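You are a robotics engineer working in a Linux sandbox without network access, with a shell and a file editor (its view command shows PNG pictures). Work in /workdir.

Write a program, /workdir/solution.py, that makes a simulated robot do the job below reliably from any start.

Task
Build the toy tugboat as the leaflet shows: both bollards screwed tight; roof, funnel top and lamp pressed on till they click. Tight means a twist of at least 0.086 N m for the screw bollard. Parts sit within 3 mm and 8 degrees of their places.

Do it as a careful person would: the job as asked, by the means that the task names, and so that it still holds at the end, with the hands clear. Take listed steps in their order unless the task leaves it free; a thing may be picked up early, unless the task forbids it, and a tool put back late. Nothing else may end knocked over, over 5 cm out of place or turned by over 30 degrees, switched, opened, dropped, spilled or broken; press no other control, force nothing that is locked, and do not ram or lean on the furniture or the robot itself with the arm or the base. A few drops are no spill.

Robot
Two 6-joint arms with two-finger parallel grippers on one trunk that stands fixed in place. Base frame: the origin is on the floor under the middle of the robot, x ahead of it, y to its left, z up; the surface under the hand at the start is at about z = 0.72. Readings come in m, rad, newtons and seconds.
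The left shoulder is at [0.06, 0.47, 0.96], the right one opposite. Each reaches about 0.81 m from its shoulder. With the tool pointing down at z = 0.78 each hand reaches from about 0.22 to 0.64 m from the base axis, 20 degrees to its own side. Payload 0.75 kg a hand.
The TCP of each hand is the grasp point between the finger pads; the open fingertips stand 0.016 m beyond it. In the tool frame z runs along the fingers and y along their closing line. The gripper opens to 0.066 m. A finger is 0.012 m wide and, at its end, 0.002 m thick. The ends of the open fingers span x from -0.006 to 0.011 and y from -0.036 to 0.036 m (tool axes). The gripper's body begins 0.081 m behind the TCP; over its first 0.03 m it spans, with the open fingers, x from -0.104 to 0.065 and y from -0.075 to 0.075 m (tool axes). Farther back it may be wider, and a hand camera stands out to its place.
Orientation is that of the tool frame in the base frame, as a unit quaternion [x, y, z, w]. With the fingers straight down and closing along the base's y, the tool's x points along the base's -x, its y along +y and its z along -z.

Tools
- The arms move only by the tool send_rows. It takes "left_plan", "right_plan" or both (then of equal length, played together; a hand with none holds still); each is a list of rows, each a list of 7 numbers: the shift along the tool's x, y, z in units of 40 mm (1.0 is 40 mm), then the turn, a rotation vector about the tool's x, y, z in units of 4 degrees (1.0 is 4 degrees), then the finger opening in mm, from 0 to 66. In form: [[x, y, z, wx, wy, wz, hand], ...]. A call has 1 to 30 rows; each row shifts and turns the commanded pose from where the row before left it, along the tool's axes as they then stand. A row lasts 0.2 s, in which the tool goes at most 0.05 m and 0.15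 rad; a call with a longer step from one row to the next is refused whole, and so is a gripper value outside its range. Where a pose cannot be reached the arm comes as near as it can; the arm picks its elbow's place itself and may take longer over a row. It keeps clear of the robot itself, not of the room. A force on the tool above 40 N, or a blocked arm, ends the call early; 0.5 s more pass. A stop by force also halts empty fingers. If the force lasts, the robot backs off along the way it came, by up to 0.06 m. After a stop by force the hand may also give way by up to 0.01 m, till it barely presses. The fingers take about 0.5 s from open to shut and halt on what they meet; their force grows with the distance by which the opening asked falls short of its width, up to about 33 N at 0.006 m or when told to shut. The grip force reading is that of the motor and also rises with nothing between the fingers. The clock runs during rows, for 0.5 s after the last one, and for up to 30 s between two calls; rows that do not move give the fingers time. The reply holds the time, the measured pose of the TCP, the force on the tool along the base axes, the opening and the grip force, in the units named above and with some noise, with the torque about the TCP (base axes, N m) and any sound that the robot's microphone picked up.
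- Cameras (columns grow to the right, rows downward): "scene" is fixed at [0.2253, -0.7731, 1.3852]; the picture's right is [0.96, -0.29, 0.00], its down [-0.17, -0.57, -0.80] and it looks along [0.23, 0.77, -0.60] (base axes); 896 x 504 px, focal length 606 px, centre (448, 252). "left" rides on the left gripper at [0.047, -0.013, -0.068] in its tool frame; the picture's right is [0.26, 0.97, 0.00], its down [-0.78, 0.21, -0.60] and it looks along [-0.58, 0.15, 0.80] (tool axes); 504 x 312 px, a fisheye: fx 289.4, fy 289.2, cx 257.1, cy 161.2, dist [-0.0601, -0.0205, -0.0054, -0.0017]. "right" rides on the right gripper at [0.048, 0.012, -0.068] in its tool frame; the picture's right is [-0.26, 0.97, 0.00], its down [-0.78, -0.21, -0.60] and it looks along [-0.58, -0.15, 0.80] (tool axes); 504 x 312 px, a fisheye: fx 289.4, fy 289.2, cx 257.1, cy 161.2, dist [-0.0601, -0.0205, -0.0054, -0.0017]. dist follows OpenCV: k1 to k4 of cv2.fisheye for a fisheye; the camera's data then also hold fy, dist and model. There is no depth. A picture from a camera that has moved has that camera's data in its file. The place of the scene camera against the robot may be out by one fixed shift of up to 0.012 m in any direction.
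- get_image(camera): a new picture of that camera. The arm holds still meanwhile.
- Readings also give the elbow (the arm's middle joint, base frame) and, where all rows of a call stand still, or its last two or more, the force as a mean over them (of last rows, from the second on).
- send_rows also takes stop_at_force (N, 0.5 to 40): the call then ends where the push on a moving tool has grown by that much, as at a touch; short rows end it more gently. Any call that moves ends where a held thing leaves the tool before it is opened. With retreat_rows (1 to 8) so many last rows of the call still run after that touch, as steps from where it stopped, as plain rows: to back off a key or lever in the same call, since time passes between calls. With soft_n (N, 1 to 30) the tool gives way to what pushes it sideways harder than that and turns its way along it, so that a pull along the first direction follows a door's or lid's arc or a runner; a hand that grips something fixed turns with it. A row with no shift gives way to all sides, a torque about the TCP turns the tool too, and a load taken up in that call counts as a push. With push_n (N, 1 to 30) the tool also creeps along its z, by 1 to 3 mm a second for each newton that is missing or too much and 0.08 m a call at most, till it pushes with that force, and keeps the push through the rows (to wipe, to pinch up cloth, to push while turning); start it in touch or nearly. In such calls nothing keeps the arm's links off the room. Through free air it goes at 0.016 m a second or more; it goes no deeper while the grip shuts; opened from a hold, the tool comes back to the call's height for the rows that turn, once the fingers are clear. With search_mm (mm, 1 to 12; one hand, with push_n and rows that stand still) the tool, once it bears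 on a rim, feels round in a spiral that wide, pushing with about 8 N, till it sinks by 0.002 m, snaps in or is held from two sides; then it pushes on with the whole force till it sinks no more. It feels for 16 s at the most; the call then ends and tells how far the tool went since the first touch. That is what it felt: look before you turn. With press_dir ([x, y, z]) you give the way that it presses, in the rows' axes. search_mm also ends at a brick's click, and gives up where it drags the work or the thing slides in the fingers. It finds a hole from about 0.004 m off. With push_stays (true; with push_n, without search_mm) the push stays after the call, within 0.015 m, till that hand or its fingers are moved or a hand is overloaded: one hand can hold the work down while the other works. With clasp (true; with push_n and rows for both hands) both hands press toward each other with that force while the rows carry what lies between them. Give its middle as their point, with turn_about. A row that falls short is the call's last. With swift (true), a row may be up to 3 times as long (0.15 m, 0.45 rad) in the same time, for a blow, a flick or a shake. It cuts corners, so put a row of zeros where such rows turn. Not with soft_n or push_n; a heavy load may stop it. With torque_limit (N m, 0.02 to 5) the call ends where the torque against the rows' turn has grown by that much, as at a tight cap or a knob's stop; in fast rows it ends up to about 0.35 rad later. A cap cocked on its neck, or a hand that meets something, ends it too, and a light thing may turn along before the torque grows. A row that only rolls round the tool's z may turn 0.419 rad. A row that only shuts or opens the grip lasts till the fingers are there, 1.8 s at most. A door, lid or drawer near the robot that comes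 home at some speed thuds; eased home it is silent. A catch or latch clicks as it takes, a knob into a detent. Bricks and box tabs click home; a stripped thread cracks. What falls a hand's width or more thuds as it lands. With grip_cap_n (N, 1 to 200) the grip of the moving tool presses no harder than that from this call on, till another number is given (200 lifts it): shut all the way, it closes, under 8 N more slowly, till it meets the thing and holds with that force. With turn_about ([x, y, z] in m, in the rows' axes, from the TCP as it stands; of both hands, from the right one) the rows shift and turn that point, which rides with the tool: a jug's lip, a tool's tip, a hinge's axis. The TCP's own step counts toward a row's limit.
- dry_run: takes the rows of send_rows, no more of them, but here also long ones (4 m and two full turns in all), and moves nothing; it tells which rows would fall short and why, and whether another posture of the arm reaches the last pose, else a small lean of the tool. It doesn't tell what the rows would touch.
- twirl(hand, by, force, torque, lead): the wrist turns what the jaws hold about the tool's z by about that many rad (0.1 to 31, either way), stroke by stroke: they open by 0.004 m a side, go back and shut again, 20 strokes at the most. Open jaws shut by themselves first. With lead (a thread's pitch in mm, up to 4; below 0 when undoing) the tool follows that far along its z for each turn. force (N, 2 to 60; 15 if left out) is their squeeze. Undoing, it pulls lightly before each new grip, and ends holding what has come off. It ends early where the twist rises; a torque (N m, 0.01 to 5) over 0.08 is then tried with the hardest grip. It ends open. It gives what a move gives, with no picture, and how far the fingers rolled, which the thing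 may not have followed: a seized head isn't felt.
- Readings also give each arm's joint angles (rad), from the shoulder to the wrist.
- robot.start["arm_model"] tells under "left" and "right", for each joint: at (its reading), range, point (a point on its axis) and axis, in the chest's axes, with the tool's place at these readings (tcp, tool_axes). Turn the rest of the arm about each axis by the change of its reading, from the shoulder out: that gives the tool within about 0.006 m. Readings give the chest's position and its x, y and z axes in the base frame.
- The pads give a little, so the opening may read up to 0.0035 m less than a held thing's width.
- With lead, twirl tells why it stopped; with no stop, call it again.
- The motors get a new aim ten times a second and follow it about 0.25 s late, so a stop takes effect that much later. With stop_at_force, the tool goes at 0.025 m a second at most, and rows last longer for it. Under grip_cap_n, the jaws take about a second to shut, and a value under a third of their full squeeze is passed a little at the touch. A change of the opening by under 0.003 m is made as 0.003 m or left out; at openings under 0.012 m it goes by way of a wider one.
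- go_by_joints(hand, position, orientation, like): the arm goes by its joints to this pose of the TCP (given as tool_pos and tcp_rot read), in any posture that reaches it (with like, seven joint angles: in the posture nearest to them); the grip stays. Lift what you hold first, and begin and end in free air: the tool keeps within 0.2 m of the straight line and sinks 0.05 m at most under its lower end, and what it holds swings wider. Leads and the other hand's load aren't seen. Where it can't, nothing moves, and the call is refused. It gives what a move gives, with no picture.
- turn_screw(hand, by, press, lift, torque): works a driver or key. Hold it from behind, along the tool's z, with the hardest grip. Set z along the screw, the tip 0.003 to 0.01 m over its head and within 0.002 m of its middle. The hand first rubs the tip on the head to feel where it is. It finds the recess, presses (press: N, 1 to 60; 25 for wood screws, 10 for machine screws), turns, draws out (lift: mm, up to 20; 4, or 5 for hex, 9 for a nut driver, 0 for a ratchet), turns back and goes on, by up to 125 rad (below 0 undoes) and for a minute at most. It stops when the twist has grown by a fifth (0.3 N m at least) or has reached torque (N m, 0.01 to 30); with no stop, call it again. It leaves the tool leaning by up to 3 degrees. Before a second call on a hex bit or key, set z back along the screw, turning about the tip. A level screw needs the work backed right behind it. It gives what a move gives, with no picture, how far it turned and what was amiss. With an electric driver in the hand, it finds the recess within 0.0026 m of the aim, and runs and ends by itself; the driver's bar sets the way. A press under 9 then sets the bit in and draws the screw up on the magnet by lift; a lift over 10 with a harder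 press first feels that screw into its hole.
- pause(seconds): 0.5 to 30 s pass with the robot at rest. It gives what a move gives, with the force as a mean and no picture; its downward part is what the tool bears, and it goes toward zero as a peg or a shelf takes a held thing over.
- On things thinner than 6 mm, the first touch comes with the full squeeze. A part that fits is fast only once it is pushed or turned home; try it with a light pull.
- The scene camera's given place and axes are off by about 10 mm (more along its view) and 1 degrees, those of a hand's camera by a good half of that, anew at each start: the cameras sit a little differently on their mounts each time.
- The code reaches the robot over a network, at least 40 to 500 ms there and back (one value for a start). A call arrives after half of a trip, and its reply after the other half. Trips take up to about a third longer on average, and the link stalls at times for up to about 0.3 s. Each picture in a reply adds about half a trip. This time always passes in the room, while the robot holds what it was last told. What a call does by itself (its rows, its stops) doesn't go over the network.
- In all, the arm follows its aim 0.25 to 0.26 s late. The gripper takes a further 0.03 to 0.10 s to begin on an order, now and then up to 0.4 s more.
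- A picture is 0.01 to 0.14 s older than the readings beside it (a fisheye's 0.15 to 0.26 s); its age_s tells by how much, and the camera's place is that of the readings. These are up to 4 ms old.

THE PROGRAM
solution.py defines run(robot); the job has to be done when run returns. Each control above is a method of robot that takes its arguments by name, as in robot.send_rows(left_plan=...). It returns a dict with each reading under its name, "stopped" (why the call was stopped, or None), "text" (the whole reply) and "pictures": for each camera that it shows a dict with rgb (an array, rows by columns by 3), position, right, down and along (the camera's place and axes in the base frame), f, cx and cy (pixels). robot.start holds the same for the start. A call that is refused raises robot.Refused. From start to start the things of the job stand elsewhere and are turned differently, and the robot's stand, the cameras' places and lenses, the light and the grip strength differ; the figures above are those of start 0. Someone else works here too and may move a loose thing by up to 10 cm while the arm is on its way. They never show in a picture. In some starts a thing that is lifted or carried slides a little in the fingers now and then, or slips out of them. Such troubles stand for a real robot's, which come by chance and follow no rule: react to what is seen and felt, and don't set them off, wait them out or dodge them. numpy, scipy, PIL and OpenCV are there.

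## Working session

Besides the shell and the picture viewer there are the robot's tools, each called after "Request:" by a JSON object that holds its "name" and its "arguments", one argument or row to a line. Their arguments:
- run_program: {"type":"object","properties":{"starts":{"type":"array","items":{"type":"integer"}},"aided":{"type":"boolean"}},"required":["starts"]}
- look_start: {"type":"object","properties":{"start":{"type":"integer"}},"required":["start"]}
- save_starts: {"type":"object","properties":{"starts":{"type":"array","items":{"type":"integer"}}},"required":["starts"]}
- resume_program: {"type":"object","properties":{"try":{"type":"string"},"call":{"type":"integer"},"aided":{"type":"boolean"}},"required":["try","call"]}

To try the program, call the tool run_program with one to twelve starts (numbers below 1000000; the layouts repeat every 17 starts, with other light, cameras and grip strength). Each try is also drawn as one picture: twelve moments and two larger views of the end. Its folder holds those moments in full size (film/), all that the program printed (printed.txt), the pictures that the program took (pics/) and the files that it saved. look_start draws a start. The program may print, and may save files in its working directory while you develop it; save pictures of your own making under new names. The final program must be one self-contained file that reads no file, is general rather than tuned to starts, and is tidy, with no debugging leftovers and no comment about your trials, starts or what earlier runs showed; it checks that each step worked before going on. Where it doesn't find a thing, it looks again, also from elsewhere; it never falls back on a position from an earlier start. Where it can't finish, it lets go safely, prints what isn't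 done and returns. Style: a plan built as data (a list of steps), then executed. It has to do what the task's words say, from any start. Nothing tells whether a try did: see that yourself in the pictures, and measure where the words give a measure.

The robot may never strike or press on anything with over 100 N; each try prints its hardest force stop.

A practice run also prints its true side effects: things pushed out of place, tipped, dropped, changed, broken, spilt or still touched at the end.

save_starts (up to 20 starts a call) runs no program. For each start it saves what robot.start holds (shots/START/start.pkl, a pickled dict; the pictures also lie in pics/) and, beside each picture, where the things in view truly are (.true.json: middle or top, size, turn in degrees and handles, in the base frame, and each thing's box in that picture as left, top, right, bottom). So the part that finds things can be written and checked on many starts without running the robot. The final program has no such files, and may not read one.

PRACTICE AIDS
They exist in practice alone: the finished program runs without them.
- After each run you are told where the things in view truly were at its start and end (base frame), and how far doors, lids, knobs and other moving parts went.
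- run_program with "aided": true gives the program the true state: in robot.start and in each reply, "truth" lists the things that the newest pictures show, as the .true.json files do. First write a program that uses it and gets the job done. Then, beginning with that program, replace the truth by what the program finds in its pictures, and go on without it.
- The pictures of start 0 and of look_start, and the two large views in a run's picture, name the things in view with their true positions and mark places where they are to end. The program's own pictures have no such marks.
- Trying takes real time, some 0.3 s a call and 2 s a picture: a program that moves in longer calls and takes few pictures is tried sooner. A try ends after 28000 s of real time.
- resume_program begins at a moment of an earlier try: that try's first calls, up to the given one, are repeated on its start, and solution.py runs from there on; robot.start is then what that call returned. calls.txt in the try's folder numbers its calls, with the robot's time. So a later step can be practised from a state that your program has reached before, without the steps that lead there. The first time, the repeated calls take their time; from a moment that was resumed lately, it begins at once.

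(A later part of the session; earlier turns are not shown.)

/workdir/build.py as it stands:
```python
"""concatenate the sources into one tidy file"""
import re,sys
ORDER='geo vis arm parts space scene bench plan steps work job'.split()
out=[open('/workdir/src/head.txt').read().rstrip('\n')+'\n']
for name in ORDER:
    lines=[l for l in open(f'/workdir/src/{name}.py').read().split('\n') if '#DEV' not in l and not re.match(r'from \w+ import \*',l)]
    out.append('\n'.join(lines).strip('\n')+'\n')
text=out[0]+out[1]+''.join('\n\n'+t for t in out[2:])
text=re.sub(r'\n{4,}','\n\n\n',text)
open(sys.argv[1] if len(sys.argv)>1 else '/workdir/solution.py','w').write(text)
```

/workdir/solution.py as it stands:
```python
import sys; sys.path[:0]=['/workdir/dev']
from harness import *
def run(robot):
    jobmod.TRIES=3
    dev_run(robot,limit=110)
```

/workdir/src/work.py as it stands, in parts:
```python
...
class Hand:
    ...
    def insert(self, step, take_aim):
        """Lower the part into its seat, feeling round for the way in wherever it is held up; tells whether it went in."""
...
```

```bash
cd /workdir; cat src/plan.py
```

```text
from bench import *
# ---------------------------------------------------------------- choosing grips

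FINGER_TOLL = np.array([np.inf, 14, 6, 2, 0.7, 0.2, 0])
PALM_TOLL = np.array([np.inf, np.inf, 30, 10, 4, 1, 0])
RELAY_TOLL, CRAMPED, SWING_STEP = 7.0, 10.0, 0.13
STROKES = ((40 * MM, 7 * MM, 0.0), (40 * MM, 5 * MM, 1.5), (22 * MM, 3.3 * MM, 5.0))
FINGER_END = np.concatenate([np.linspace(*FINGERS[1].vertices[edge], 100) for edge in FINGERS[1].edges[FINGERS[1].sharp]])
FINGER_END = FINGER_END[np.unique(np.round(FINGER_END / (0.5 * MM)), axis=0, return_index=True)[1]]
FINGER_END = FINGER_END[FINGER_END[:, 2] > 0]
PUSH_TURNS = Rotation.from_euler("ZYZ", np.random.default_rng(0).uniform((-1.2, 2.0, -np.pi), (1.2, np.pi, np.pi), (90000, 3))).as_matrix()
PICK_GAP, RELEASE_GAP, PICK_RISE = 4 * MM, 2 * MM, 30 * MM


def strain(arm, tools):
    """The toll for holding the tool in some poses; it grows near the ends of the joints' travel and near poses that failed."""
    joints = arm.joints_at(tools)
    near = np.stack([(joints[..., 1] - 1.12) / 0.11, (0.75 - joints[..., 2]) / 0.39, (0.7 - joints[..., 4]) / 0.44,
                     (joints[..., 4] - 1.7) / 0.4, (np.abs(joints[..., 3]) - 1.3) / 1.1, (np.abs(joints[..., 5]) - 2.2) / 0.75], -1)
    toll = 4 * (np.maximum(near, 0) ** 2).sum(-1) + 3 * (1 + tools[..., 2, 2]) + 0.05 * joints[..., 5] ** 2
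    for pose in arm.shunned:
        close = np.linalg.norm(tools[..., :2, 3] - pose[:2, 3], axis=-1) < 0.02
        toll += 4 * close * np.exp(-((tools[..., :3, :3] - pose[:3, :3]) ** 2).sum((-1, -2)) / 0.2)
    return np.where(((joints > JOINT_LOW) & (joints < JOINT_HIGH)).all(-1), toll, np.inf)


class Grips:
    """Ways to hold a part: poses of the tool in the part's frame, each with a width and a toll."""

    def __init__(self, kind, given=None):
        given = given or [(tool, pinch.width, pinch.toll) for pinch in kind.pinches for tool in pinch.tools]
        self.kind, self.twins = kind, np.array(kind.twins)
        self.tools, self.widths, self.tolls = map(np.array, zip(*given))

    def possible(self, pose):
        """The pairs of a twin and a grip in which the hand comes from above and keeps clear of the part itself."""
        part = Part(self.kind, frame(rot=pose[:3, :3]))
        tools = part.pose @ self.twins[:, None] @ self.tools
        twin, grip = np.nonzero((tools[..., 2, 2] < -0.2) & (np.abs(tools[..., 2, 1]) < 0.12))
        alone, toll = Ground([part], floor=-1, corner=(-0.17, -0.17), size=(340, 340)), self.tolls[grip].astype(float)
        for width in np.unique(self.widths[grip]):
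            some, opening = self.widths[grip] == width, width + 2 * PICK_GAP
            poses = tools[twin[some], grip[some]]
            palm = np.concatenate([PALM_POINTS, PALM_POINTS * (1, -1, 1), paired(KNUCKLE_POINTS, opening)])
            toll[some] += PALM_TOLL[alone.room(poses, palm)] + np.where(alone.room(poses, paired(FINGER_POINTS, opening)), 0, np.inf)
        keep = np.isfinite(toll)
        return twin[keep], grip[keep], toll[keep]


class Station:
    """A part's pose, with the least toll and the best twin for each arm and grip there."""

    def __init__(self, arms, grips, pose, rise=PICK_RISE, gap=PICK_GAP, possible=None):
        self.arms, self.grips, self.pose, self.gap = arms, grips, pose, gap
        self.twin, self.grip, toll = possible or grips.possible(pose)
        self.tools = pose @ grips.twins[self.twin] @ grips.tools[self.grip]
        self.tolls = np.array([toll + (strain(arm, self.tools) + strain(arm, lifted(self.tools, rise))) / 2 for arm in arms])

    def among(self, ground):
        """Add the toll for coming near other things."""
        for arm, tolls in zip(self.arms, self.tolls):
            for width in np.unique(self.grips.widths):
                some, opening = np.isfinite(tolls) & (self.grips.widths[self.grip] == width), width + 2 * self.gap
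                tolls[some] += FINGER_TOLL[ground.room(self.tools[some], paired(FINGER_POINTS, opening))]
                some &= np.isfinite(tolls)
                tolls[some] += PALM_TOLL[ground.room(self.tools[some], palm_points(arm, opening))]
        return self

    @property
    def least(self):
        least = np.full((len(self.arms), len(self.grips.tools)), np.inf)
        for row, tolls in zip(least, self.tolls):
            np.minimum.at(row, self.grip, tolls)
        return least

    def best_twin(self, arm, grip):
        return self.grips.twins[self.twin[np.where(self.grip == grip, self.tolls[arm], np.inf).argmin()]]


class Move:
    """One carry of a part: by which arm, in which grip, and to which spot on the board if not to its seat."""

    def __init__(self, part, start, end, relay=None, extra=0.0):
        tolls = start.least + end.least
        arm, grip = np.unravel_index(tolls.argmin(), tolls.shape)
        self.part, self.relay, self.toll = part, relay, tolls.min() + extra
        if np.isfinite(self.toll):
            self.arm, self.width = start.arms[arm], start.grips.widths[grip]
            self.tool = start.best_twin(arm, grip) @ start.grips.tools[grip]


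def free_spots(bench, ground, kind, rest):
    """Poses in which a part, lying as in `rest`, can be put down on the board with room around it."""
    on_end = abs(rest[2, 2]) > 0.9
    yaws = np.radians(np.arange(0, 360 / kind.repeats if on_end else 360, 30))
    rest = frame(rot=rest[:3, :3])
    rest = shifted(rest, -UP * carry(rest, kind.shape.vertices)[:, 2].min())
    places = [frame((x, y, 0), rot_z(yaw)) for x in np.arange(-0.28, 0.281, 0.035) for y in np.arange(-0.15, 0.151, 0.03) for yaw in yaws]
    places = np.array(places) @ rest
    corners = np.array(list(np.ndindex(2, 2, 2))) * (kind.shape.high - kind.shape.low) + kind.shape.low
    placed = corners @ places[:, :3, :3].transpose(0, 2, 1) + places[:, None, :3, 3]
    poses = bench.board.pose @ places[(np.abs(placed[..., :2]) < BOARD.shape.high[:2] - 8 * MM).all((1, 2))]
    return poses[ground.room(lifted(poses, 0.014), kind.shape.skin(7 * MM)) == AMPLE]


def best_spot(bench, ground, grips, arms, rests, toll_of, limit=np.inf):
    """The spot on the board for which `toll_of` its station is least."""
    stations = []
    for rest in rests:
        possible = grips.possible(rest)
        stations += [Station(arms, grips, pose, possible=possible) for pose in free_spots(bench, ground, grips.kind, rest)]
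    bounds, best = [toll_of(station) for station in stations], (limit, None)
    for index in np.argsort(bounds)[:60]:
        if bounds[index] < best[0] - 0.5:
            best = min(best, (toll_of(stations[index].among(ground)), stations[index]), key=lambda pair: pair[0])
    return best[1]


def pick_toll(bench, part, ground):
    return Station(bench.arms, Grips(part.kind), part.pose).among(ground).least.min()


def plan_move(bench, part, seat, rise, coming=()):
    """The best next move of a part toward its seat: straight there, or to a spot where it can be gripped anew.

    With parts that are `coming` before it, the move is to a spot that they leave within reach."""
    grips, ground, arms = Grips(part.kind), bench.ground(part), bench.arms
    later = bench.ground(part, coming=coming) if coming else ground
    start, end = Station(arms, grips, part.pose).among(ground), Station(arms, grips, seat, rise, RELEASE_GAP).among(later)
    move, first, last = Move(part, start, end, extra=np.inf if coming else 0.0), start.least, end.least
    limit = move.toll - RELAY_TOLL
    if limit > first.min() + last.min() + 1:
        rests = [rest for rest in part.kind.rests if rest[2, 2] > 0.9 or abs(rest[2, 2]) < 0.5 and not part.upright]
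        for onward in (lambda least: (least + last).min(), lambda least: 50 + np.minimum(least.min(1), 9).sum()):
            spot = best_spot(bench, later, grips, arms, rests, lambda spot: (spot.least + first).min() + onward(spot.least), limit)
            if spot is not None:
                return Move(part, start, spot, spot.pose, RELAY_TOLL + onward(spot.least))
    return move


def plan_turn(bench, part, seat):
    """A grip in which a part can be turned on the spot toward a seat's heading, and by what share of the way."""
    grips, ground = Grips(part.kind), bench.ground(part)
    start, angle, choices = Station(bench.arms, grips, part.pose).among(ground), wrap(heading(seat) - heading(part.pose)), []
    for share in (1, 0.6, 0.3):
        end = Station(bench.arms, grips, spun(part.pose, angle * share, part.pose[:3, 3])).among(ground)
        choices.append((Move(part, start, end, extra=10 / share + 4 * abs(angle) * share), share))
    move, share = min(choices, key=lambda choice: choice[0].toll)
    if not np.isfinite(move.toll):
        raise Setback(f"the {part.kind.name} cannot be turned")
    return move, share


def push_ends(bench, part, coming):
    """The shifts along the board that take a part to where it can be gripped, with their tolls, the best first."""
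    ground, later, grips = bench.ground(part), bench.ground(part, coming=coming), Grips(part.kind)
    skin, ends = part.shape.skin(4 * MM), []
    poses = [spun(part.pose, turn, part.middle) for turn in ((0,) if part.kind.repeats == ROUND and part.upright else (-0.25, 0.25))]
    possible = [grips.possible(pose) for pose in poses]

    def toll_at(shift, ground):
        return max(Station(bench.arms, grips, shifted(pose, shift), possible=ways).among(ground).least.min()
                   for pose, ways in zip(poses, possible))

    for way in (rot_z(angle)[:, 0] for angle in np.radians(range(0, 360, 10))):
        before = np.inf
        for length in np.arange(0.02, 0.17, 0.015):
            room = ground.room(np.array([shifted(part.pose, way * gone + UP * 3 * MM) for gone in np.arange(0, length, 0.005)]), skin)
            on_board = np.abs(carry(inverse(bench.board.pose), part.middle + way * length)) < BOARD.shape.high - 0.01
            if room.min() < min(room[0], 3) or not on_board[:2].all():
                break
            toll = toll_at(way * length, later)
            if coming and toll > RELAY_TOLL:
                toll = min(toll, toll_at(way * length, ground) + RELAY_TOLL)
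            ends.append((max(toll, min(before, toll + 10)) + 40 * length, way * length))
            if max(toll, before) < 3:
                break
            before = toll
    return sorted((end for end in ends if np.isfinite(end[0])), key=lambda end: end[0])


class Stroke:
    """The best way for a fingertip to push a part a little way along the board, or to draw it by its hollow.

    The tip goes `depth` below the part's top. A finger that leans over the part would ride up on it."""

    def __init__(self, arms, ground, part, shift, depth, limit):
        self.shift, self.depth, self.toll, self.arm = shift, depth, limit, None
        self.ground, self.alone = ground, Ground([part], floor=-1, corner=part.middle[:2] - 0.17, size=(340, 340))
        way, middle = unit(shift), np.append(part.middle[:2], part.top - depth)
        rear = middle + way * (((carry(part.pose, part.shape.vertices) - middle) @ way).min() - 2.5 * MM)
        for arm, side in ((arm, side) for side in (0, -0.55, 0.55, -1, 1) for arm in arms):
            opening, turns = abs(side) * WIDE_OPEN, rot_z(arm.bearing(middle)) @ PUSH_TURNS
            ends = paired(FINGER_END, opening)
            ends = ends[ends[:, 1] * side >= 0]
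            turns = turns[arm.reaches(frames(middle - turns @ ends.mean(0), turns))][:3000]
            rise, ahead = turns[:, 2] @ ends.T, way @ turns @ ends.T
            lowest = rise.min(1)
            rise -= lowest[:, None]
            below, level, above = (np.where(rise < depth + more * MM, ahead, -1) for more in (-1.5, 0, 1.5))
            overhang = 10 * np.maximum((above.max(1) - below.max(1)) / (3 * MM) - 0.3, 0) ** 2
            self.weigh(arm, opening, turns, ends[level.argmax(1)], rear - np.outer(lowest, UP), overhang, 0.0)
            if part.upright and part.kind.hollow and depth < 4 * MM:
                tips = (rise < depth) @ ends / (rise < depth).sum(1, keepdims=True)
                spare = part.kind.hollow - 2 * MM - (np.linalg.norm(ends - tips[:, None], axis=2) * (rise < depth)).max(1)
                spots = middle + np.outer(spare / 2, way) - np.outer(lowest, UP)
                self.weigh(arm, opening, turns, tips, spots, np.where(spare > 0, overhang + 1, np.inf), depth + MM)

    def weigh(self, arm, opening, turns, tips, spots, extra, dip):
        """Try turns of the tool, each with a tip over a spot and the tool's origin at the height of that spot."""
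        tools = frames(spots - (turns @ tips[..., None])[..., 0] * (1, 1, 0), turns)
        tolls, fingers = np.zeros(len(tools)), paired(FINGER_POINTS, opening)
        for poses in (tools, tools + frame(self.shift) - np.eye(4)):
            toll = np.maximum(strain(arm, poses), strain(arm, lifted(poses, PICK_RISE))) + extra + (opening > 0)
            for table, points in ((FINGER_TOLL, fingers), (PALM_TOLL, palm_points(arm, opening))):
                some = np.maximum(toll, tolls) < self.toll
                toll[some] += table[self.ground.room(poses[some], points)]
            tolls = np.maximum(tolls, toll)
        some = np.flatnonzero(tolls < self.toll)
        some = some[self.alone.room(lifted(tools[some], dip), fingers) > 0]
        if len(some):
            best = some[tolls[some].argmin()]
            self.toll, self.arm, self.opening, self.tool, self.tip = tolls[best], arm, opening, tools[best], tips[best]
            self.extra = extra[best], dip  #DEV


def plan_push(bench, part, coming=()):
    """The first of the strokes that take a part to where it can be gripped, or None."""
    ground, ends, best = bench.ground(part), push_ends(bench, part, coming), (np.inf, None)
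    for first, depth, extra in STROKES:
        for end_toll, shift in ends[:8]:
            length, strokes = np.linalg.norm(shift), []
            stops = np.array([0, *np.linspace(min(first, length), length, int(max(length - first, 0) / STROKES[0][0] + 1.9))]) / length
            for start, stop in zip(stops, stops[1:]):
                there = Part(part.kind, shifted(part.pose, shift * start))
                strokes.append(Stroke(bench.arms, ground, there, shift * (stop - start), depth, best[0] - end_toll - extra - 0.5))
                if strokes[-1].arm is None:
                    break
            else:
                best = end_toll + extra + max(stroke.toll for stroke in strokes), strokes[0]
    return best[1]


def plan_swing(arms, ground, centre, opening):
    """The longest clockwise swing of a hand round an upright line: the arm, and its poses at steps of SWING_STEP."""
    swings = []
    for arm, tilt in ((arm, tilt) for arm in arms for tilt in np.radians(range(-20, 56, 5))):
        yaws = arm.bearing(centre) + np.arange(np.pi, -np.pi, -SWING_STEP)
        poses = np.array([frame(centre, tool_turn(yaw, tilt)) @ frame(-PAD) for yaw in yaws])
        tolls = np.maximum(strain(arm, poses), strain(arm, lifted(poses, PICK_RISE)))
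        free = np.flatnonzero(tolls < 6)
        free = free[(ground.room(poses[free], paired(FINGER_POINTS, opening)) > 3) & (ground.room(poses[free], palm_points(arm, opening)) > 4)]
        for good in (free[tolls[free] < limit] for limit in (1.5, 2.5, 4, 6)):
            for run in np.split(good, np.flatnonzero(np.diff(good) > 1) + 1):
                spare = max(len(run) - int(np.pi / SWING_STEP), 0) // 2
                run = run[spare:len(run) - spare]
                if len(run) > 6:
                    swings.append((len(run) * np.cos(tilt) - 3 * tolls[run].max(), arm, poses[run]))
    if not swings:
        raise Setback("no hand can swing round the bollard")
    return max(swings, key=lambda swing: swing[0])[1:]
```

```bash
cd /workdir; cat src/work.py
```

```text
from steps import *
# ---------------------------------------------------------------- picking and placing

STANDING = np.array([3 * MM, 0.4 * MM, 0.2 * MM, 0.012, 0.006, 0.012])
STEADY = np.array([0.3 * MM, 0.3 * MM, 0.4 * MM, 0.012, 0.008, 0.012])
SLIPPING = np.array([1 * MM, 0.3 * MM, 3 * MM, 0.012, 0.06, 0.012])
SLIPS = ((0, 0, 0), (0, 4, 0), (0, -4, 0), (3, 0, 0), (-3, 0, 0), (0, 0, 0.15), (0, 0, -0.15))
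SEATED = np.array([1.5 * MM] * 3 + [0.03, 0.03, 0.05])
ON_STUD = np.array([0.7 * MM, 0.7 * MM, 4 * MM, 0.01, 0.01, 0.01])
STIFF, TIGHT, THREAD, SCREW_GRIP, SCREW_GAP = 0.13, 0.18, 1.25 * MM / (2 * np.pi), 20, 5 * MM
PRESSES = (8, 13, 18, 24, 30, 37, 45, 53)
OFFERS = level([(0, 0), (0, 0), (1.4, 0), (-1.4, 0), (0, 1.2), (0, -1.2), (0, 0), (2.6, 0), (-2.6, 0), (1.4, 1.4), (-1.4, -1.4)], 0) * MM
CENTRE = np.zeros((1, 3))


class Hand:
    """The arm at work, the part that it holds, and the pose that it is steering for."""

    def __init__(self, bench):
        self.bench, self.arm, self.part = bench, None, None
        self.hold, self.width, self.share = np.eye(4), 0.0, 0.0
        self.goal, self.marks, self.owed = np.eye(4), CENTRE, 0.0

    @property
    def load(self):
        return carry(self.hold, self.part.shape.skin(5 * MM)) if self.part else NOTHING

    @property
    def points(self):
        return np.concatenate([hand_points(self.arm, self.width if self.part else self.arm.grip), self.load])

    @property
    def aside(self):
        return self.arm.offset(self.goal, self.marks)[0]

    @property
    def height(self):
        return self.arm.offset(self.goal, self.marks)[1]

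    @property
    def emptied(self):
        return self.part is not None and self.arm.opening < self.width - 4 * MM

    def find_in_hand(self, shot, spread, starts):
        """The best fit of the held part from some starts, each a shift across the fingers, a shift down and a pitch."""
        tool, part = self.arm.pose, self.part
        pad = frame(carry(tool, PAD), tool_turn(np.arctan2(-tool[0, 1], tool[1, 1]), 0))
        company, found = around(self.bench.parts, part), []
        for across, down, pitch in starts:
            start = pad @ frame((across * MM, 0, down * MM), rot_y(pitch)) @ inverse(pad) @ tool @ self.hold
            for part.pose in swivelled([shot], part, start):
                share = fit([shot], company, [part], spread, (8, 5, 3, 2) if len(starts) > 1 else (3, 2), pad, True)[0]
                moved = step_of(inverse(pad) @ part.pose @ inverse(tool @ self.hold) @ pad)
                found.append((share - 0.01 * np.linalg.norm(moved / (MM, MM, MM, 0.05, 0.05, 0.05)), inverse(tool) @ part.pose))
                found[-1] += (moved,)  #DEV
        note('    in hand', len(starts), *max(found, key=lambda trial: trial[0])[::2])  #DEV
        return max(found, key=lambda trial: trial[0])[:2]

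    def look(self, *doubtful, **options):
        """Take a picture; a part in the hand is found anew in it, and counts as having slid only if that plainly shows."""
        arm, part = self.arm, self.part
        if not part:
            return self.bench.look(arm, *doubtful, **options)
        if self.emptied:
            raise Setback(f"the {part.kind.name} has slipped out")
        part.pose = arm.pose @ self.hold
        shot = self.bench.look(arm, part, *doubtful, **options)
        if not self.share:
            self.share, self.hold = self.find_in_hand(shot, STANDING, [(across, 0, 0) for across in (0, -2.5, 2.5)])
        else:
            share, hold = self.find_in_hand(shot, STEADY, [(0, 0, 0)])
            if share < max(self.share - 0.12, 0.4):
                better, slid = self.find_in_hand(shot, SLIPPING, SLIPS)
                before, after = (shot.picture.project(carry(inverse(arm.mount) @ each, part.shape.vertices)) for each in (hold, slid))
                note('    slid?', better - share, np.linalg.norm(after - before, axis=1).mean())  #DEV
                if better > share + 0.05 and np.linalg.norm(after - before, axis=1).mean() > 4:
                    hold = slid
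            self.hold = hold
        part.pose = arm.pose @ self.hold
        note('  look', shot.quality, 'trim', step_of(inverse(arm.pose) @ arm.trim @ arm.pose), 'host', shot.moved, shot)  #DEV
        return shot

    def confirm(self, part, spread=NEARBY * (0.5, 0.5, 1, 1, 1, 0.3)):
        """See that a part is where it is thought to be, and correct its place."""
        before = part.pose  #DEV
        shot = self.look(part)
        worth, count = merit([shot], self.bench.parts, part, spread, (12, 8, 5, 3, 2))
        note('  look', shot.quality, 'trim', step_of(inverse(self.arm.pose) @ self.arm.trim @ self.arm.pose), 'part', (worth, count), step_of(inverse(before) @ part.pose), shot.moved, shot)  #DEV
        if worth < LIKELY and count > 25:
            self.bench.lose(part)
            raise Setback(f"the {part.kind.name} is not where it was")

    def face(self, part, *eyes):
        """Bring a camera before a part, from another side than some eyes; tells whether one can get there."""
        ground = self.bench.ground()
        for arm in (self.arm, *self.bench.arms):
            joints = arm and viewpoint(arm, ground, part.middle, max(0.16, 1.5 * part.shape.radius), eyes, 0.85)
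            if joints is not None:
                self.arm, arm.grip = arm, WIDE_OPEN
                self.bench.travel(arm, joints, ground)
                return True
        return False

    def sits(self, part, place, short, above=0.0):
        """Find a part that is in its place, `short` of it or where it was left; tells whether it sits, or is up to `above` higher."""
        bench, left, shots = self.bench, part.pose, [self.look(part)]
        for slack in (1.0, 1.4):
            seat, trials = place(), []
            for part.pose in (*swivelled(shots, part, seat), lifted(seat, short), left):
                trials.append((merit(shots, bench.parts, part, SEATED)[0], part.pose))
            worth, part.pose = max(trials, key=lambda trial: trial[0])
            aside, height, turn = part.misfit(seat)
            note('  sits?', np.array([t[0] for t in trials]) * 100, aside / MM, height / MM, np.degrees(turn), shots[-1].moved, shots[-1])  #DEV
            if worth * slack > 0.8 and max(aside, height - above, -height) < 1.8 * MM * slack and turn < 0.07 * slack:
                return True
            if slack == 1 and self.face(part, shots[0].camera[:3, 3]):
                shots.append(self.look(part))
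        if worth < LIKELY:
            bench.lose(part)
        return False

    def clearance(self, goal, ground, least):
        """How far above a pose the hand and its load are clear of everything, as far as the arm reaches."""
        heights = np.arange(least, 0.12, 0.005)
        poses = np.array([lifted(goal, height) for height in heights])
        count = max(int(np.cumprod(self.arm.reaches(poses)).sum()), 1)
        return heights[ground.room(poses[:count], self.points).argmax()]

    def vantage(self, goal, ground, height):
        """A pose above the goal, drawn back so that the camera sees where the fingers are going."""
        above, tilt = lifted(goal, height), np.pi - lean(goal)
        backward = unit(-goal[:3, 2] * (1, 1, 0)) * min(height * np.tan(max(tilt - 0.25, 0)), 0.04) * (goal[2, 0] < 0)
        for share in (1, 0.5):
            poses = np.array([shifted(above, backward * share * k) for k in (0, 0.5, 1)])
            room = ground.room(poses, self.points)
            if self.arm.reaches(poses).all() and room.min() == room[0]:
                return poses[-1]
        return above

    def opening_for(self, pose, width, ground):
        """The opening that leaves the fingers about as much room on their outer sides as toward a part between them."""
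        openings = np.minimum(width + 2 * np.array([2.5, 4, 6, 8]) * MM, WIDE_OPEN)
        rooms = [ground.room(pose[None], paired(FINGER_POINTS, opening))[0] for opening in openings]
        return openings[np.minimum((openings - width) / 2, np.array([0, 1, 2, 3, 5, 8, 8])[rooms] * MM).argmax()]

    def approach(self, goal, least):
        """Go to where the camera sees a goal from above; gives the height over the goal."""
        ground = self.bench.ground(self.part)
        height = self.clearance(goal, ground, least)
        joints = self.arm.joints_at(self.vantage(goal, ground, height))
        if not np.isfinite(joints).all():
            raise Setback(f"the {self.arm.side} arm is too short")
        self.bench.travel(self.arm, joints, ground, self.load)
        return height

    def come_down(self, goal, marks, start, end):
        """Go over the goal at one height and straight down to another."""
        self.goal, self.marks, self.owed = goal, marks, 0.0
        self.arm.follow(self.arm.lines(lifted(goal, start), lifted(goal, end)), settle=3 if self.part else 1)

    def steer(self, drop=0.0, circle=0.0):
        """Steer for the goal, and keep count of how far the arm has fallen short on its way down: that is how hard it pushes."""
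        before = self.height
        self.arm.steer(self.goal, self.marks, drop, circle)
        sunk = max(before - self.height, 0)
        self.owed = max(drop - sunk + self.owed * (sunk < max(0.6 * drop, 1.5 * MM)), 0)
        note('    steer', drop / MM, circle / MM, (carry(self.arm.pose, self.marks) - carry(self.goal, self.marks)).mean(0) / MM, self.aside / MM, 'owed', self.owed / MM, 'F', self.arm.force)  #DEV

    def centre(self, within, times=3):
        for _ in range(times):
            if self.aside > within:
                self.steer()

    def lower(self, height, give=5 * MM, stride=10 * MM, guided=-1.0):
        """Go down till the marks are at a height over their places, or till the arm is held up by `give`.

        Below the height `guided` the seat leads the part, and the goal gives way to it."""
        before = self.height
        for _ in range(40):
            gap, sunk, before = self.height - height, before - self.height, self.height
            if gap < 0.7 * MM or self.owed > give + (sunk > 2 * MM) * (stride - give - 1.5 * MM):
                break
            self.steer(np.clip(gap - self.owed, 1.5 * MM, stride - self.owed))
            if self.height < guided:
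                self.goal = shifted(self.goal, (carry(self.arm.pose, self.marks) - carry(self.goal, self.marks)).mean(0) * (0.3, 0.3, 0))

    def rise(self, least=25 * MM):
        """Go straight up till all is clear, and back to where the place just left shows."""
        arm, start, ground = self.arm, self.arm.pose, self.bench.ground(self.part)
        height = self.clearance(start, ground, least)
        try:
            path = arm.lines(lifted(start, height), self.vantage(start, ground, height), pace=0.7)
        except Setback:
            path = arm.path_to(arm.joints, raised(arm, arm.joints, start[2, 3] + height), 0.5)
        arm.follow(path, free=False, settle=0 if self.part else 2)

    def close_on(self, move):
        """Bring the fingers down beside a part and shut them on it."""
        arm, part = move.arm, move.part
        self.arm, arm.grip = arm, self.opening_for(part.pose @ move.tool, move.width, self.bench.ground(part))
        height = self.approach(part.pose @ move.tool, PICK_RISE)
        self.confirm(part)
        goal = part.pose @ move.tool
        arm.shunned.append(goal)
        self.come_down(goal, PAD + np.outer((-0.5, 0.5), (0, move.width, 0)), height, min(part.top - carry(goal, PAD)[2] + 8 * MM, height - 10 * MM))
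        self.centre(max((arm.grip - move.width) / 4, 1.5 * MM))
        self.lower(MM)
        self.centre(1.5 * MM, 1)
        if self.height > 3 * MM:
            raise Setback(f"the fingers did not get down beside the {part.kind.name}")
        arm.set_grip(0, grip_cap_n=200)
        note('  gripped', arm.opening / MM, move.width / MM, self.aside / MM, self.height / MM)  #DEV
        if not -5 * MM < arm.opening - move.width < 2 * MM:
            raise Setback(f"the fingers did not close on the {part.kind.name}")

    def take(self, move):
        """Grip a part, see how it sits in the fingers, and lift it."""
        self.close_on(move)
        miss = step_of(frame(-PAD) @ inverse(self.arm.pose) @ self.goal @ frame(PAD)) * (1, 0, 1, 0, 1, 0)
        self.part, self.width, self.share = move.part, self.arm.opening + MM, 0.0
        self.hold = frame(PAD) @ nudge(miss) @ frame(-PAD) @ inverse(move.tool)
        self.look(spread=DRIFT / 2)
        self.rise(PICK_RISE)
        self.arm.shunned.pop()

    def turn_back(self, part, seat):
        """Turn a part that has swivelled in its seat toward its proper heading, without lifting it."""
        move, share = plan_turn(self.bench, part, seat)
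        self.close_on(move)
        arm, angle, axis = self.arm, wrap(heading(seat) - heading(part.pose)) * share, part.pose[:3, 3]
        note('  turn back', np.degrees(angle), share, move.toll)  #DEV
        self.goal, part.pose = spun(arm.pose, angle, axis), spun(part.pose, angle, axis)
        arm.follow(arm.lines(spun(arm.pose, angle / 2, axis), self.goal), free=False, settle=2)
        arm.ease_off()
        arm.set_grip(self.opening_for(arm.pose, move.width, self.bench.ground(part)))
        self.rise()
        arm.shunned.pop()

    @property
    def grips(self):
        return Grips(self.part.kind, [(inverse(self.hold), self.width, 0)])

    def bring(self, place, depth, marks, host=None):
        """Hold the part just over its place; gives a function that takes aim anew from a fresh picture."""
        station = Station([self.arm], self.grips, place(), depth + 0.012, RELEASE_GAP).among(self.bench.ground(self.part))
        if not np.isfinite(station.least.min()):
            raise Setback(f"the {self.part.kind.name} cannot be placed as it is held")
        twin = station.best_twin(0, 0)

        def take_aim(spread=DRIFT / 2):
            self.look(spread=spread, host=host)
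            self.goal, self.marks = place() @ twin @ inverse(self.hold), carry(self.hold @ inverse(twin), marks)

        height = self.approach(place() @ twin @ inverse(self.hold), depth + 0.025)
        take_aim(DRIFT)
        self.come_down(self.goal, self.marks, height, depth + 9 * MM)
        take_aim()
        return take_aim

    def insert(self, step, take_aim):
        """Lower the part into its seat, feeling round for the way in wherever it is held up; tells whether it went in."""
        self.centre(1.2 * MM)
        self.lower(step.depth + 3 * MM)
        self.centre(1.0 * MM, 1)
        for count in range(step.circles + 1):
            if count:
                if count % 3 == 0:
                    take_aim()
                self.steer(max(4.5 * MM - self.owed, MM * (self.owed < 7 * MM)), min(2 + count, 7) * MM)
            self.lower(step.rests - 3 * MM, 3 * MM, 5 * MM, step.depth - 3 * MM)
            if self.height < step.rests + (min(2.5 * MM, (step.depth - step.rests) / 2) if count else 0.7 * MM):
                return self.aside < 6 * MM
        return False

    def press(self):
        """Push the part down ever harder, till it clicks."""
        arm, clicks, start = self.arm, self.arm.link.clicks, self.arm.pose
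        for force in PRESSES:
            arm.push(start, self.marks.mean(0), force)
            note('  press', force, self.height / MM, self.aside / MM, arm.force, str({k: v for k, v in arm.link.reply.items() if not k.startswith(('left', 'right', 'chest', 'pictures', 'text', 'truth', 'clock', 'stopped'))}))  #DEV
            if arm.link.clicks > clicks or self.height < -6 * MM:
                break

    def put(self, step, place, host):
        """Put the held part in its place and, if that is asked, press it on; tells whether all went well.

        A part that is held up on its way in is lifted, and offered again a little to one side."""
        arm, clicks, take_aim = self.arm, self.arm.link.clicks, self.bring(place, step.depth, step.marks, host)
        offers, presses = OFFERS[:4] if step.circles else OFFERS, 0
        for count, offer in enumerate(offers):
            if count:
                arm.ease_off()
                self.come_down(self.goal, self.marks, step.depth + 8 * MM, step.depth + 8 * MM)
                take_aim()
                self.goal = shifted(self.goal, rot_z(heading(self.goal)) @ offer)
            went_in = self.insert(step, take_aim)
            if step.fasten == "press":
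                if arm.link.clicks == clicks and self.height < step.rests + 3.2 * MM and self.aside < 4 * MM:
                    self.press()
                    presses += 1
                went_in = arm.link.clicks > clicks
            note('  put', went_in, self.height / MM, self.aside / MM)  #DEV
            if went_in or presses > 1 or step.fasten != "press" and self.height < step.depth - 4 * MM and self.aside < 4 * MM:
                return went_in
        arm.shunned.append(self.goal)
        raise Setback(f"the {self.part.kind.name} did not go in")

    def let_go(self):
        arm, part = self.arm, self.part
        arm.ease_off()
        part.pose, self.part = arm.pose @ self.hold, None
        arm.set_grip(self.opening_for(arm.pose, self.width, self.bench.ground(part)))
        note('  opened', arm.opening / MM, arm.grip / MM, (arm.pose @ self.hold - part.pose)[:3, 3] / MM)  #DEV
        self.rise()

    def set_down(self, pose):
        part = self.part
        self.bring(lambda: pose, 0.0, CENTRE)
        self.lower(-3 * MM, 2.5 * MM, 5 * MM)
        if self.height > 4.5 * MM:
            raise Setback(f"something is in the way of the {part.kind.name}")
        self.let_go()
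        resting = self.goal @ self.hold
        part.pose = shifted(resting, (part.middle - carry(resting, part.shape.middle)) * (1, 1, 0))
        self.confirm(part)

    def put_away(self):
        """Put the held part on a free spot of the board, upright if the grip allows it."""
        part, here = self.part, self.arm.pose[:3, 3]
        for rests in (part.kind.rests[:1], part.kind.rests[1:]):
            spot = best_spot(self.bench, self.bench.ground(part), self.grips, [self.arm], rests,
                             lambda spot: spot.least.min() + 10 * np.linalg.norm(spot.pose[:3, 3] - here))
            if spot is not None:
                return self.set_down(spot.pose)
        self.goal, self.marks, self.owed = lifted(self.arm.pose, -0.3), PAD[None], 0.0
        self.lower(0.0, 3 * MM, 8 * MM)
        self.let_go()
        self.bench.lose(part)

    def recover(self):
        """After a setback: get clear of the work, with an empty hand."""
        arm = self.arm
        if arm is None:
            return
        arm.ease_off()
        if self.emptied:
            self.bench.lose(self.part, carry(arm.pose, PAD))
            self.part = None
        if not self.part and arm.grip == 0:
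            arm.set_grip(arm.opening + 6 * MM)
        if self.bench.ground(self.part).room(arm.pose[None], self.points)[0] < AMPLE:
            self.rise()
        if self.part:
            self.put_away()

    def push(self, part, stroke):
        """Move a part along the board with a fingertip, without bearing down on it, and find it again."""
        arm, before, count = stroke.arm, part.middle, int(np.linalg.norm(stroke.shift) / (8 * MM)) + 1
        self.arm, arm.grip = arm, stroke.opening
        height = self.approach(stroke.tool, PICK_RISE)
        self.confirm(part)
        arm.shunned.append(stroke.tool)
        self.come_down(shifted(stroke.tool, part.middle - before), stroke.tip[None], height, stroke.depth + 8 * MM)
        self.centre(1.2 * MM)
        self.lower(0.0)
        if self.height > 3 * MM:
            raise Setback(f"the finger did not get down to the {part.kind.name}")
        for ahead in [stroke.shift / count] * count + [0]:
            self.goal = shifted(self.goal, ahead)
            self.steer(min(self.height, 5 * MM - self.owed))
        note('  pushed', self.height / MM, self.aside / MM, arm.force)  #DEV
        self.bench.lose(part, part.middle + stroke.shift)
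        self.rise(PICK_RISE)
        self.bench.seek()
        if all(np.linalg.norm(other.middle - part.middle) > 5 * MM for other in self.bench.loose(part.kind)):
            arm.shunned.pop()

    def screw(self, part, seat):
        """Turn a bollard down its stud stroke by stroke till the twist rises, and then on till it reads TIGHT."""
        pinch = part.kind.pinches[0]
        opening = pinch.width + 2 * SCREW_GAP
        arm, swing = plan_swing(self.bench.arms, self.bench.ground(part), carry(seat, pinch.point), opening)
        self.arm, arm.grip = arm, opening
        arm.shunned.append(swing[0])
        height = self.approach(swing[0], PICK_RISE)
        self.confirm(part, ON_STUD)
        to_go, stiff, squeeze = max(part.pose[2, 3] - seat[2, 3], 0) / THREAD, False, SCREW_GRIP
        note('  screw', arm.side, len(swing), np.degrees(np.arccos(-swing[0][2, 2])), step_of(inverse(seat) @ part.pose), 'to go', to_go)  #DEV
        swing[:, :2, 3] += part.pose[:2, 3] - seat[:2, 3]
        self.come_down(swing[0], PAD[None], height, to_go * THREAD + 15 * MM)
        self.centre(1.5 * MM)
        for _ in range(int((to_go + 5 * np.pi) / (len(swing) - 1) / SWING_STEP) + 5):
            poses = lifted(swing[:4] if stiff else swing, max(to_go - 1, 0) * THREAD)
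            self.goal, self.owed = poses[0], 0.0
            self.lower(2 * MM)
            self.centre(2 * MM, 2)
            arm.set_grip(0, grip_cap_n=squeeze)
            if abs(arm.opening - pinch.width) > 2.5 * MM or self.height > 4.5 * MM:
                raise Setback("the fingers did not close on the bollard")
            stopped = arm.turn(poses[1:], **{} if stiff else {"torque_limit": STIFF})
            at = np.linalg.norm(poses[:, :3, :3] - arm.pose[:3, :3], axis=(1, 2)).argmin()
            to_go, twist = to_go - at * SWING_STEP, arm.twist
            note('    stroke', at, 'to go', to_go, stopped, arm.twist, np.array(arm.offset(poses[at], self.marks)) / MM, arm.opening / MM, arm.force, 'TEST' * stiff, str(arm.link.reply.get('heard')))  #DEV
            arm.ease_off()
            arm.set_grip(opening)
            arm.get_in_step()
            part.pose = lifted(seat, max(to_go, 0) * THREAD)
            if stiff and twist > TIGHT:
                arm.shunned.pop()
                return self.rise()
            if stiff and twist > STIFF:
                squeeze = min(squeeze + 3, SCREW_GRIP + 9)
            stiff = stopped or twist > STIFF
            arm.follow(arm.joints_at(poses[list(range(at, -1, -1)) + [0]]), free=False)
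        raise Setback("the bollard did not come tight")
```

```bash
cd /workdir; cat src/job.py
```

```text
from work import *
# ---------------------------------------------------------------- the job

TRIES = 7


class Job:
    """Works through the plan, and keeps count of the parts that are fitted."""

    def __init__(self, robot):
        self.link = Link(robot)
        self.bench = Bench(self.link)
        self.hand, self.fitted, self.astray = Hand(self.bench), {}, []

    @property
    def undone(self):
        return [step for step in STEPS if self.fitted.get(step.name) not in self.bench.parts]

    def seat(self, step):
        return self.fitted[step.host].pose @ step.offset

    def persist(self, name, action, *arguments):
        """Do something, and after a setback get clear and take it up anew."""
        for count in range(TRIES):
            try:
                if count:
                    self.hand.recover()
                return action(*arguments)
            except Setback as trouble:
                note('!! setback', name, str(trouble))  #DEV
                print(f"{name}: {trouble}")
        raise Setback(f"{name} keeps going wrong")

    def survey(self):
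        self.bench.survey()
        self.fitted["hull"] = self.bench.hull

    def shift(self, part, move, coming=()):
        """Make a planned move, but push a part that is too hemmed in for it; tells whether the part is now in the hand."""
        bench, hand = self.bench, self.hand
        stroke = plan_push(bench, part, coming) if pick_toll(bench, part, bench.ground(part)) > CRAMPED else None
        if stroke:
            note(part.kind.name, 'push', stroke.arm.side, np.degrees(np.pi - lean(stroke.tool)), stroke.tip / MM, stroke.shift / MM, 'toll', stroke.toll, 'at', (carry(stroke.tool, stroke.tip) - part.middle) / MM)  #DEV
            hand.push(part, stroke)
        elif np.isfinite(move.toll):
            note(part.kind.name, move.arm.side, 'tilt', np.degrees(np.arctan2(-(part.pose @ move.tool)[2, 0], -(part.pose @ move.tool)[2, 2])), 'toll', move.toll, 'relay' * (move.relay is not None))  #DEV
            hand.take(move)
            if move.relay is not None:
                hand.set_down(move.relay)
        elif not coming:
            raise Setback(f"there is no way to grip the {part.kind.name}")
        return hand.part is part

    def clear_the_way(self):
        """Move the parts that would be hard to reach by the time they are needed."""
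        bench, built = self.bench, {"hull": self.bench.hull}
        for index, step in enumerate(STEPS):
            seat, coming = built[step.host].pose @ step.offset, list(built.values())
            used = [part for part in bench.parts if not part.fitted and all(part.kind is not later.kind for later in STEPS[index:])]
            for _ in range(9):
                bench.seek()
                tolls = {part: pick_toll(bench, part, bench.ground(part, *used, coming=coming)) for part in bench.loose(step.kind)}
                for part in [part for part, toll in tolls.items() if toll > 6][:2]:
                    if tolls[part] > min(pick_toll(bench, part, bench.ground(part)) + 4, CRAMPED):
                        self.shift(part, plan_move(bench, part, seat, step.depth + 0.015, coming), coming)
                        break
                else:
                    break
            built[step.name] = Part(step.kind, seat)

    def fetch(self, step):
        """Get a part for a step into the hand, in a grip that suits its seat."""
        bench = self.bench
        for _ in range(8):
            bench.seek(everywhere=not bench.loose(step.kind))
            moves = [plan_move(bench, part, self.seat(step), step.depth + 0.015) for part in bench.loose(step.kind)]
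            if not moves:
                raise Setback(f"no {step.kind.name} is to be seen")
            move = min(moves, key=lambda move: move.toll)
            if self.shift(move.part, move):
                return move.part
        raise Setback(f"the {step.kind.name} cannot be gripped the right way")

    def sits(self, part, step, fastened=False):
        """Look whether a part is in its seat, and turn it back if it has only swivelled.

        One that has yet to be screwed down may be on its way there."""
        above = step.rests * (step.fasten == "screw" and not fastened)
        for turns_left in range(4, -1, -1):
            if self.hand.sits(part, lambda: self.seat(step), above or min(step.depth, 5 * MM), above):
                return True
            seat = self.seat(step)
            in_seat = part in self.bench.parts and np.linalg.norm((part.pose - seat)[:3, 3]) < 3 * MM
            if not (turns_left and part.kind.swivels and in_seat and part.misfit(seat)[2] > 0.06):
                return False
            self.hand.turn_back(part, seat)

    def in_place(self, step):
        """The part that an earlier attempt has left in the seat or let fall into it, if there is one."""
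        bench, seat = self.bench, self.seat(step)
        if step.kind in bench.missing and any(np.linalg.norm((lead - seat[:3, 3])[:2]) < 0.04 for lead in bench.leads):
            bench.add(Part(step.kind, seat))
        for part in bench.loose(step.kind):
            if min(part.misfit(seat)[0], np.hypot(*(part.pose - seat)[:2, 3])) < 4 * MM:
                self.hand.face(part)
                if self.sits(part, step) and step.fasten != "press":
                    return part

    def carry_out(self, step):
        note('STEP', step.name)  #DEV
        hand, part = self.hand, self.in_place(step)
        if not part:
            part = self.fetch(step)
            went_in = hand.put(step, lambda: self.seat(step), self.fitted[step.host])
            hand.let_go()
            if not self.sits(part, step):
                raise Setback(f"the {step.kind.name} does not sit in its place")
            if step.fasten == "press" and not went_in:
                raise Setback(f"the {step.kind.name} did not click")
        if step.fasten == "screw":
            hand.screw(part, self.seat(step))
            if not self.sits(part, step, True):
                raise Setback("the bollard is not right down")
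        part.pose, part.fitted, self.fitted[step.name] = self.seat(step), True, part

    def inspect(self):
        """Look the boat over from both sides; a part that has left its place counts as lost."""
        bench, hand, shots = self.bench, self.hand, []
        for hand.arm in bench.arms:
            ground, eyes = bench.ground(), []
            for _ in range(2):
                joints = viewpoint(hand.arm, ground, bench.hull.pose[:3, 3] + (0, 0.02, 0.09), 0.25, eyes, 0.8)
                if joints is not None:
                    bench.travel(hand.arm, joints, ground)
                    shots.append(hand.look())
                    eyes.append(shots[-1].camera[:3, 3])
        note('inspect', *shots)  #DEV
        self.astray = []
        for step in STEPS:
            part = self.fitted[step.name]
            seat = part.pose
            worth, count = merit(shots, bench.parts, part, SEATED)
            note('  ', step.name, worth, count, np.array(part.misfit(seat)) / (MM, MM, np.pi / 180))  #DEV
            if count > 40 and (worth < LIKELY or (np.array(part.misfit(seat)) > (3 * MM, 3 * MM, 0.09)).any()):
                hand.face(part)
                if not self.sits(part, step, True):
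                    self.astray.append(step)
            part.pose = self.seat(step)

    def build(self):
        self.persist("survey", self.survey)
        self.persist("clearing the way", self.clear_the_way)
        for _ in range(2):
            for step in self.undone:
                self.persist(step.name, self.carry_out, step)
            self.persist("inspection", self.inspect)
            if not self.undone:
                break

    def wind_up(self):
        self.hand.recover()
        for arm in self.bench.arms:
            self.bench.park(arm)


def run(robot):
    job = Job(robot)
    for action in (job.build, lambda: job.persist("winding up", job.wind_up)):
        try:
            action()
        except Setback as trouble:
            print(f"Giving up: {trouble}.")
    faults = [step.name for step in STEPS if step in job.undone + job.astray]
    print(f"Not done: {', '.join(faults)}." if faults else "The tugboat is built.")
```

```bash
cd /workdir; cat dev/t24.py; cat dev/rec.py; cat dev/lay.py; time python3 dev/t24.py 0 2>&1 | tail -30; python3 build.py /tmp/sol_test.py; python3 -m pyflakes /tmp/sol_test.py 2>&1 | head; python3 -c "import sys; sys.path.insert(0,'/tmp'); import sol_test; print('ok')"; wc /tmp/sol_test.py
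```

```text
"""dry plan of whole layouts with a hand that teleports the parts"""
from lay import *
class Tele:
    def __init__(s,B,out): s.B,s.out,s.part=B,out,None
    def push(s,part,k): s.out.append(f'PUSH {part.kind.name} {k.arm.side[0]}{np.degrees(np.pi-lean(k.tool)):.0f} y{k.tip[1]*1000:.0f} toll {k.toll:.1f} off {np.linalg.norm((carry(k.tool,k.tip)-part.middle)[:2])*1000:.0f} {(k.shift[:2]*1000).round()}'); part.pose=shifted(part.pose,k.shift)
    def take(s,m):
        T=m.part.pose@m.tool; s.part=m.part
        s.last=f'{m.part.kind.name}:{m.arm.side[0]}{np.degrees(np.arctan2(-T[2,0],-T[2,2])):.0f}({m.toll:.0f})'+('*' if m.width!=m.part.kind.pinches[0].width else '')
        if m.toll>5 or m.relay is not None: s.out.append(s.last+'>'*(m.relay is not None))
    def set_down(s,pose): s.part.pose=pose; s.part=None
for n in (range(17) if len(sys.argv)<2 else map(int,sys.argv[1:])):
    B=bench_of(n); out=[]; t=time.time(); J=Job.__new__(Job); J.bench=B; J.fitted={'hull':B.hull}; J.hand=Tele(B,out)
    J.clear_the_way(); out.append(f'|{time.time()-t:.0f}s|')
    for st in STEPS:
        try: p=J.fetch(st)
        except Setback as e: out.append('FAIL '+str(e)); p=B.loose(st.kind)[0]
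        p.pose=J.seat(st); p.fitted=True; J.fitted[st.name]=p; J.hand.part=None
    print(n,B.hull.pose[:2,3].round(2),round(time.time()-t),'; '.join(out),flush=True)
import pickle,numpy as np,os,time
class TimeUp(BaseException): pass
class Rec:
    """records calls; rgb is left to the run's pics folder"""
    def __init__(s,robot):
        s.robot=robot; s.start=robot.start; s.Refused=robot.Refused; s.n=0; s.limit=1e18; s.f=open('rec.pkl','wb'); s._put('start',{},robot.start)
    def _put(s,name,kw,r):
        r=dict(r)
        if 'pictures' in r: r['pictures']={c:{k:v for k,v in p.items() if k!='rgb'} for c,p in r['pictures'].items()}
        pickle.dump((s.n,name,kw,r),s.f); s.f.flush()
    def note(s,*a): pickle.dump((s.n,'note',a,{}),s.f); s.f.flush()
    def __getattr__(s,name):
        def f(**kw):
            if time.time()>s.limit or os.path.exists('/workdir/STOP'): raise TimeUp()
            s.n+=1; r=getattr(s.robot,name)(**kw); s._put(name,kw,r); return r
        return f
def records(run):
    out=[]
    with open(f'/workdir/runs/{run}/rec.pkl','rb') as f:
        while True:
            try: out.append(pickle.load(f))
            except Exception: return out
"""all 17 layouts as light pickles, for offline planning"""
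from harness import *
import glob
class L: pass
START=pickle.load(open('/workdir/shots/0/start.pkl','rb')); START.pop('pictures',None)
def bench_of(n):
    A,P=pickle.load(open(f'/workdir/dev/lay/{n}.pkl','rb')); link=L(); link.reply=START
    link.arms=[Arm(link,s) for s in('right','left')]
    for a in link.arms: a.base,a.zero,a.mount=A[a.side]
    B=Bench(link); B.parts=[Part(KINDS[k],p) for k,p in P]; B.missing=[]; B.hull=B.parts[0]; B.board=B.parts[2]; B.hull.fitted=B.board.fitted=True
    return B
if __name__=='__main__':
    os.makedirs('lay',exist_ok=True)
    for f in glob.glob('/workdir/runs/01[01]_start*/cal.pkl'):
        A,S,P=pickle.load(open(f,'rb')); pickle.dump((A,P),open(f"lay/{f.split('start')[1].split('/')[0]}.pkl",'wb'))
    for f in glob.glob('/workdir/runs/024_start*/state0056.pkl'):
        st=pickle.load(open(f,'rb')); pickle.dump(({a['side']:(a['base'],a['zero'],a['mount']) for a in st['arms']},[(k,p) for k,p,_ in st['parts']]),open(f"lay/{f.split('start')[1].split('/')[0]}.pkl",'wb'))
    for n in range(17):
        B=bench_of(n); inv=inverse(B.hull.pose)
        print(n,len(B.parts),np.round(B.hull.pose[:2,3],3).tolist(),[(p.kind.name,*np.round(carry(inv,p.middle)[:2]*1000).astype(int).tolist()) for p in B.parts[3:] if abs(carry(inv,p.middle)[0])<0.17 and carry(inv,p.middle)[1]>0])
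0 [ 0.56 -0.08] 23 |6s|; ballast weight:l15(10)>; bollard:l0(8)>; barrel:l-0(7)>; cabin:r-25(12)>
python3.13: No module named pyflakes
ok
  2531  16288 134869 /tmp/sol_test.py
real	0m24.445s
user	0m23.100s
sys	0m0.656s
```

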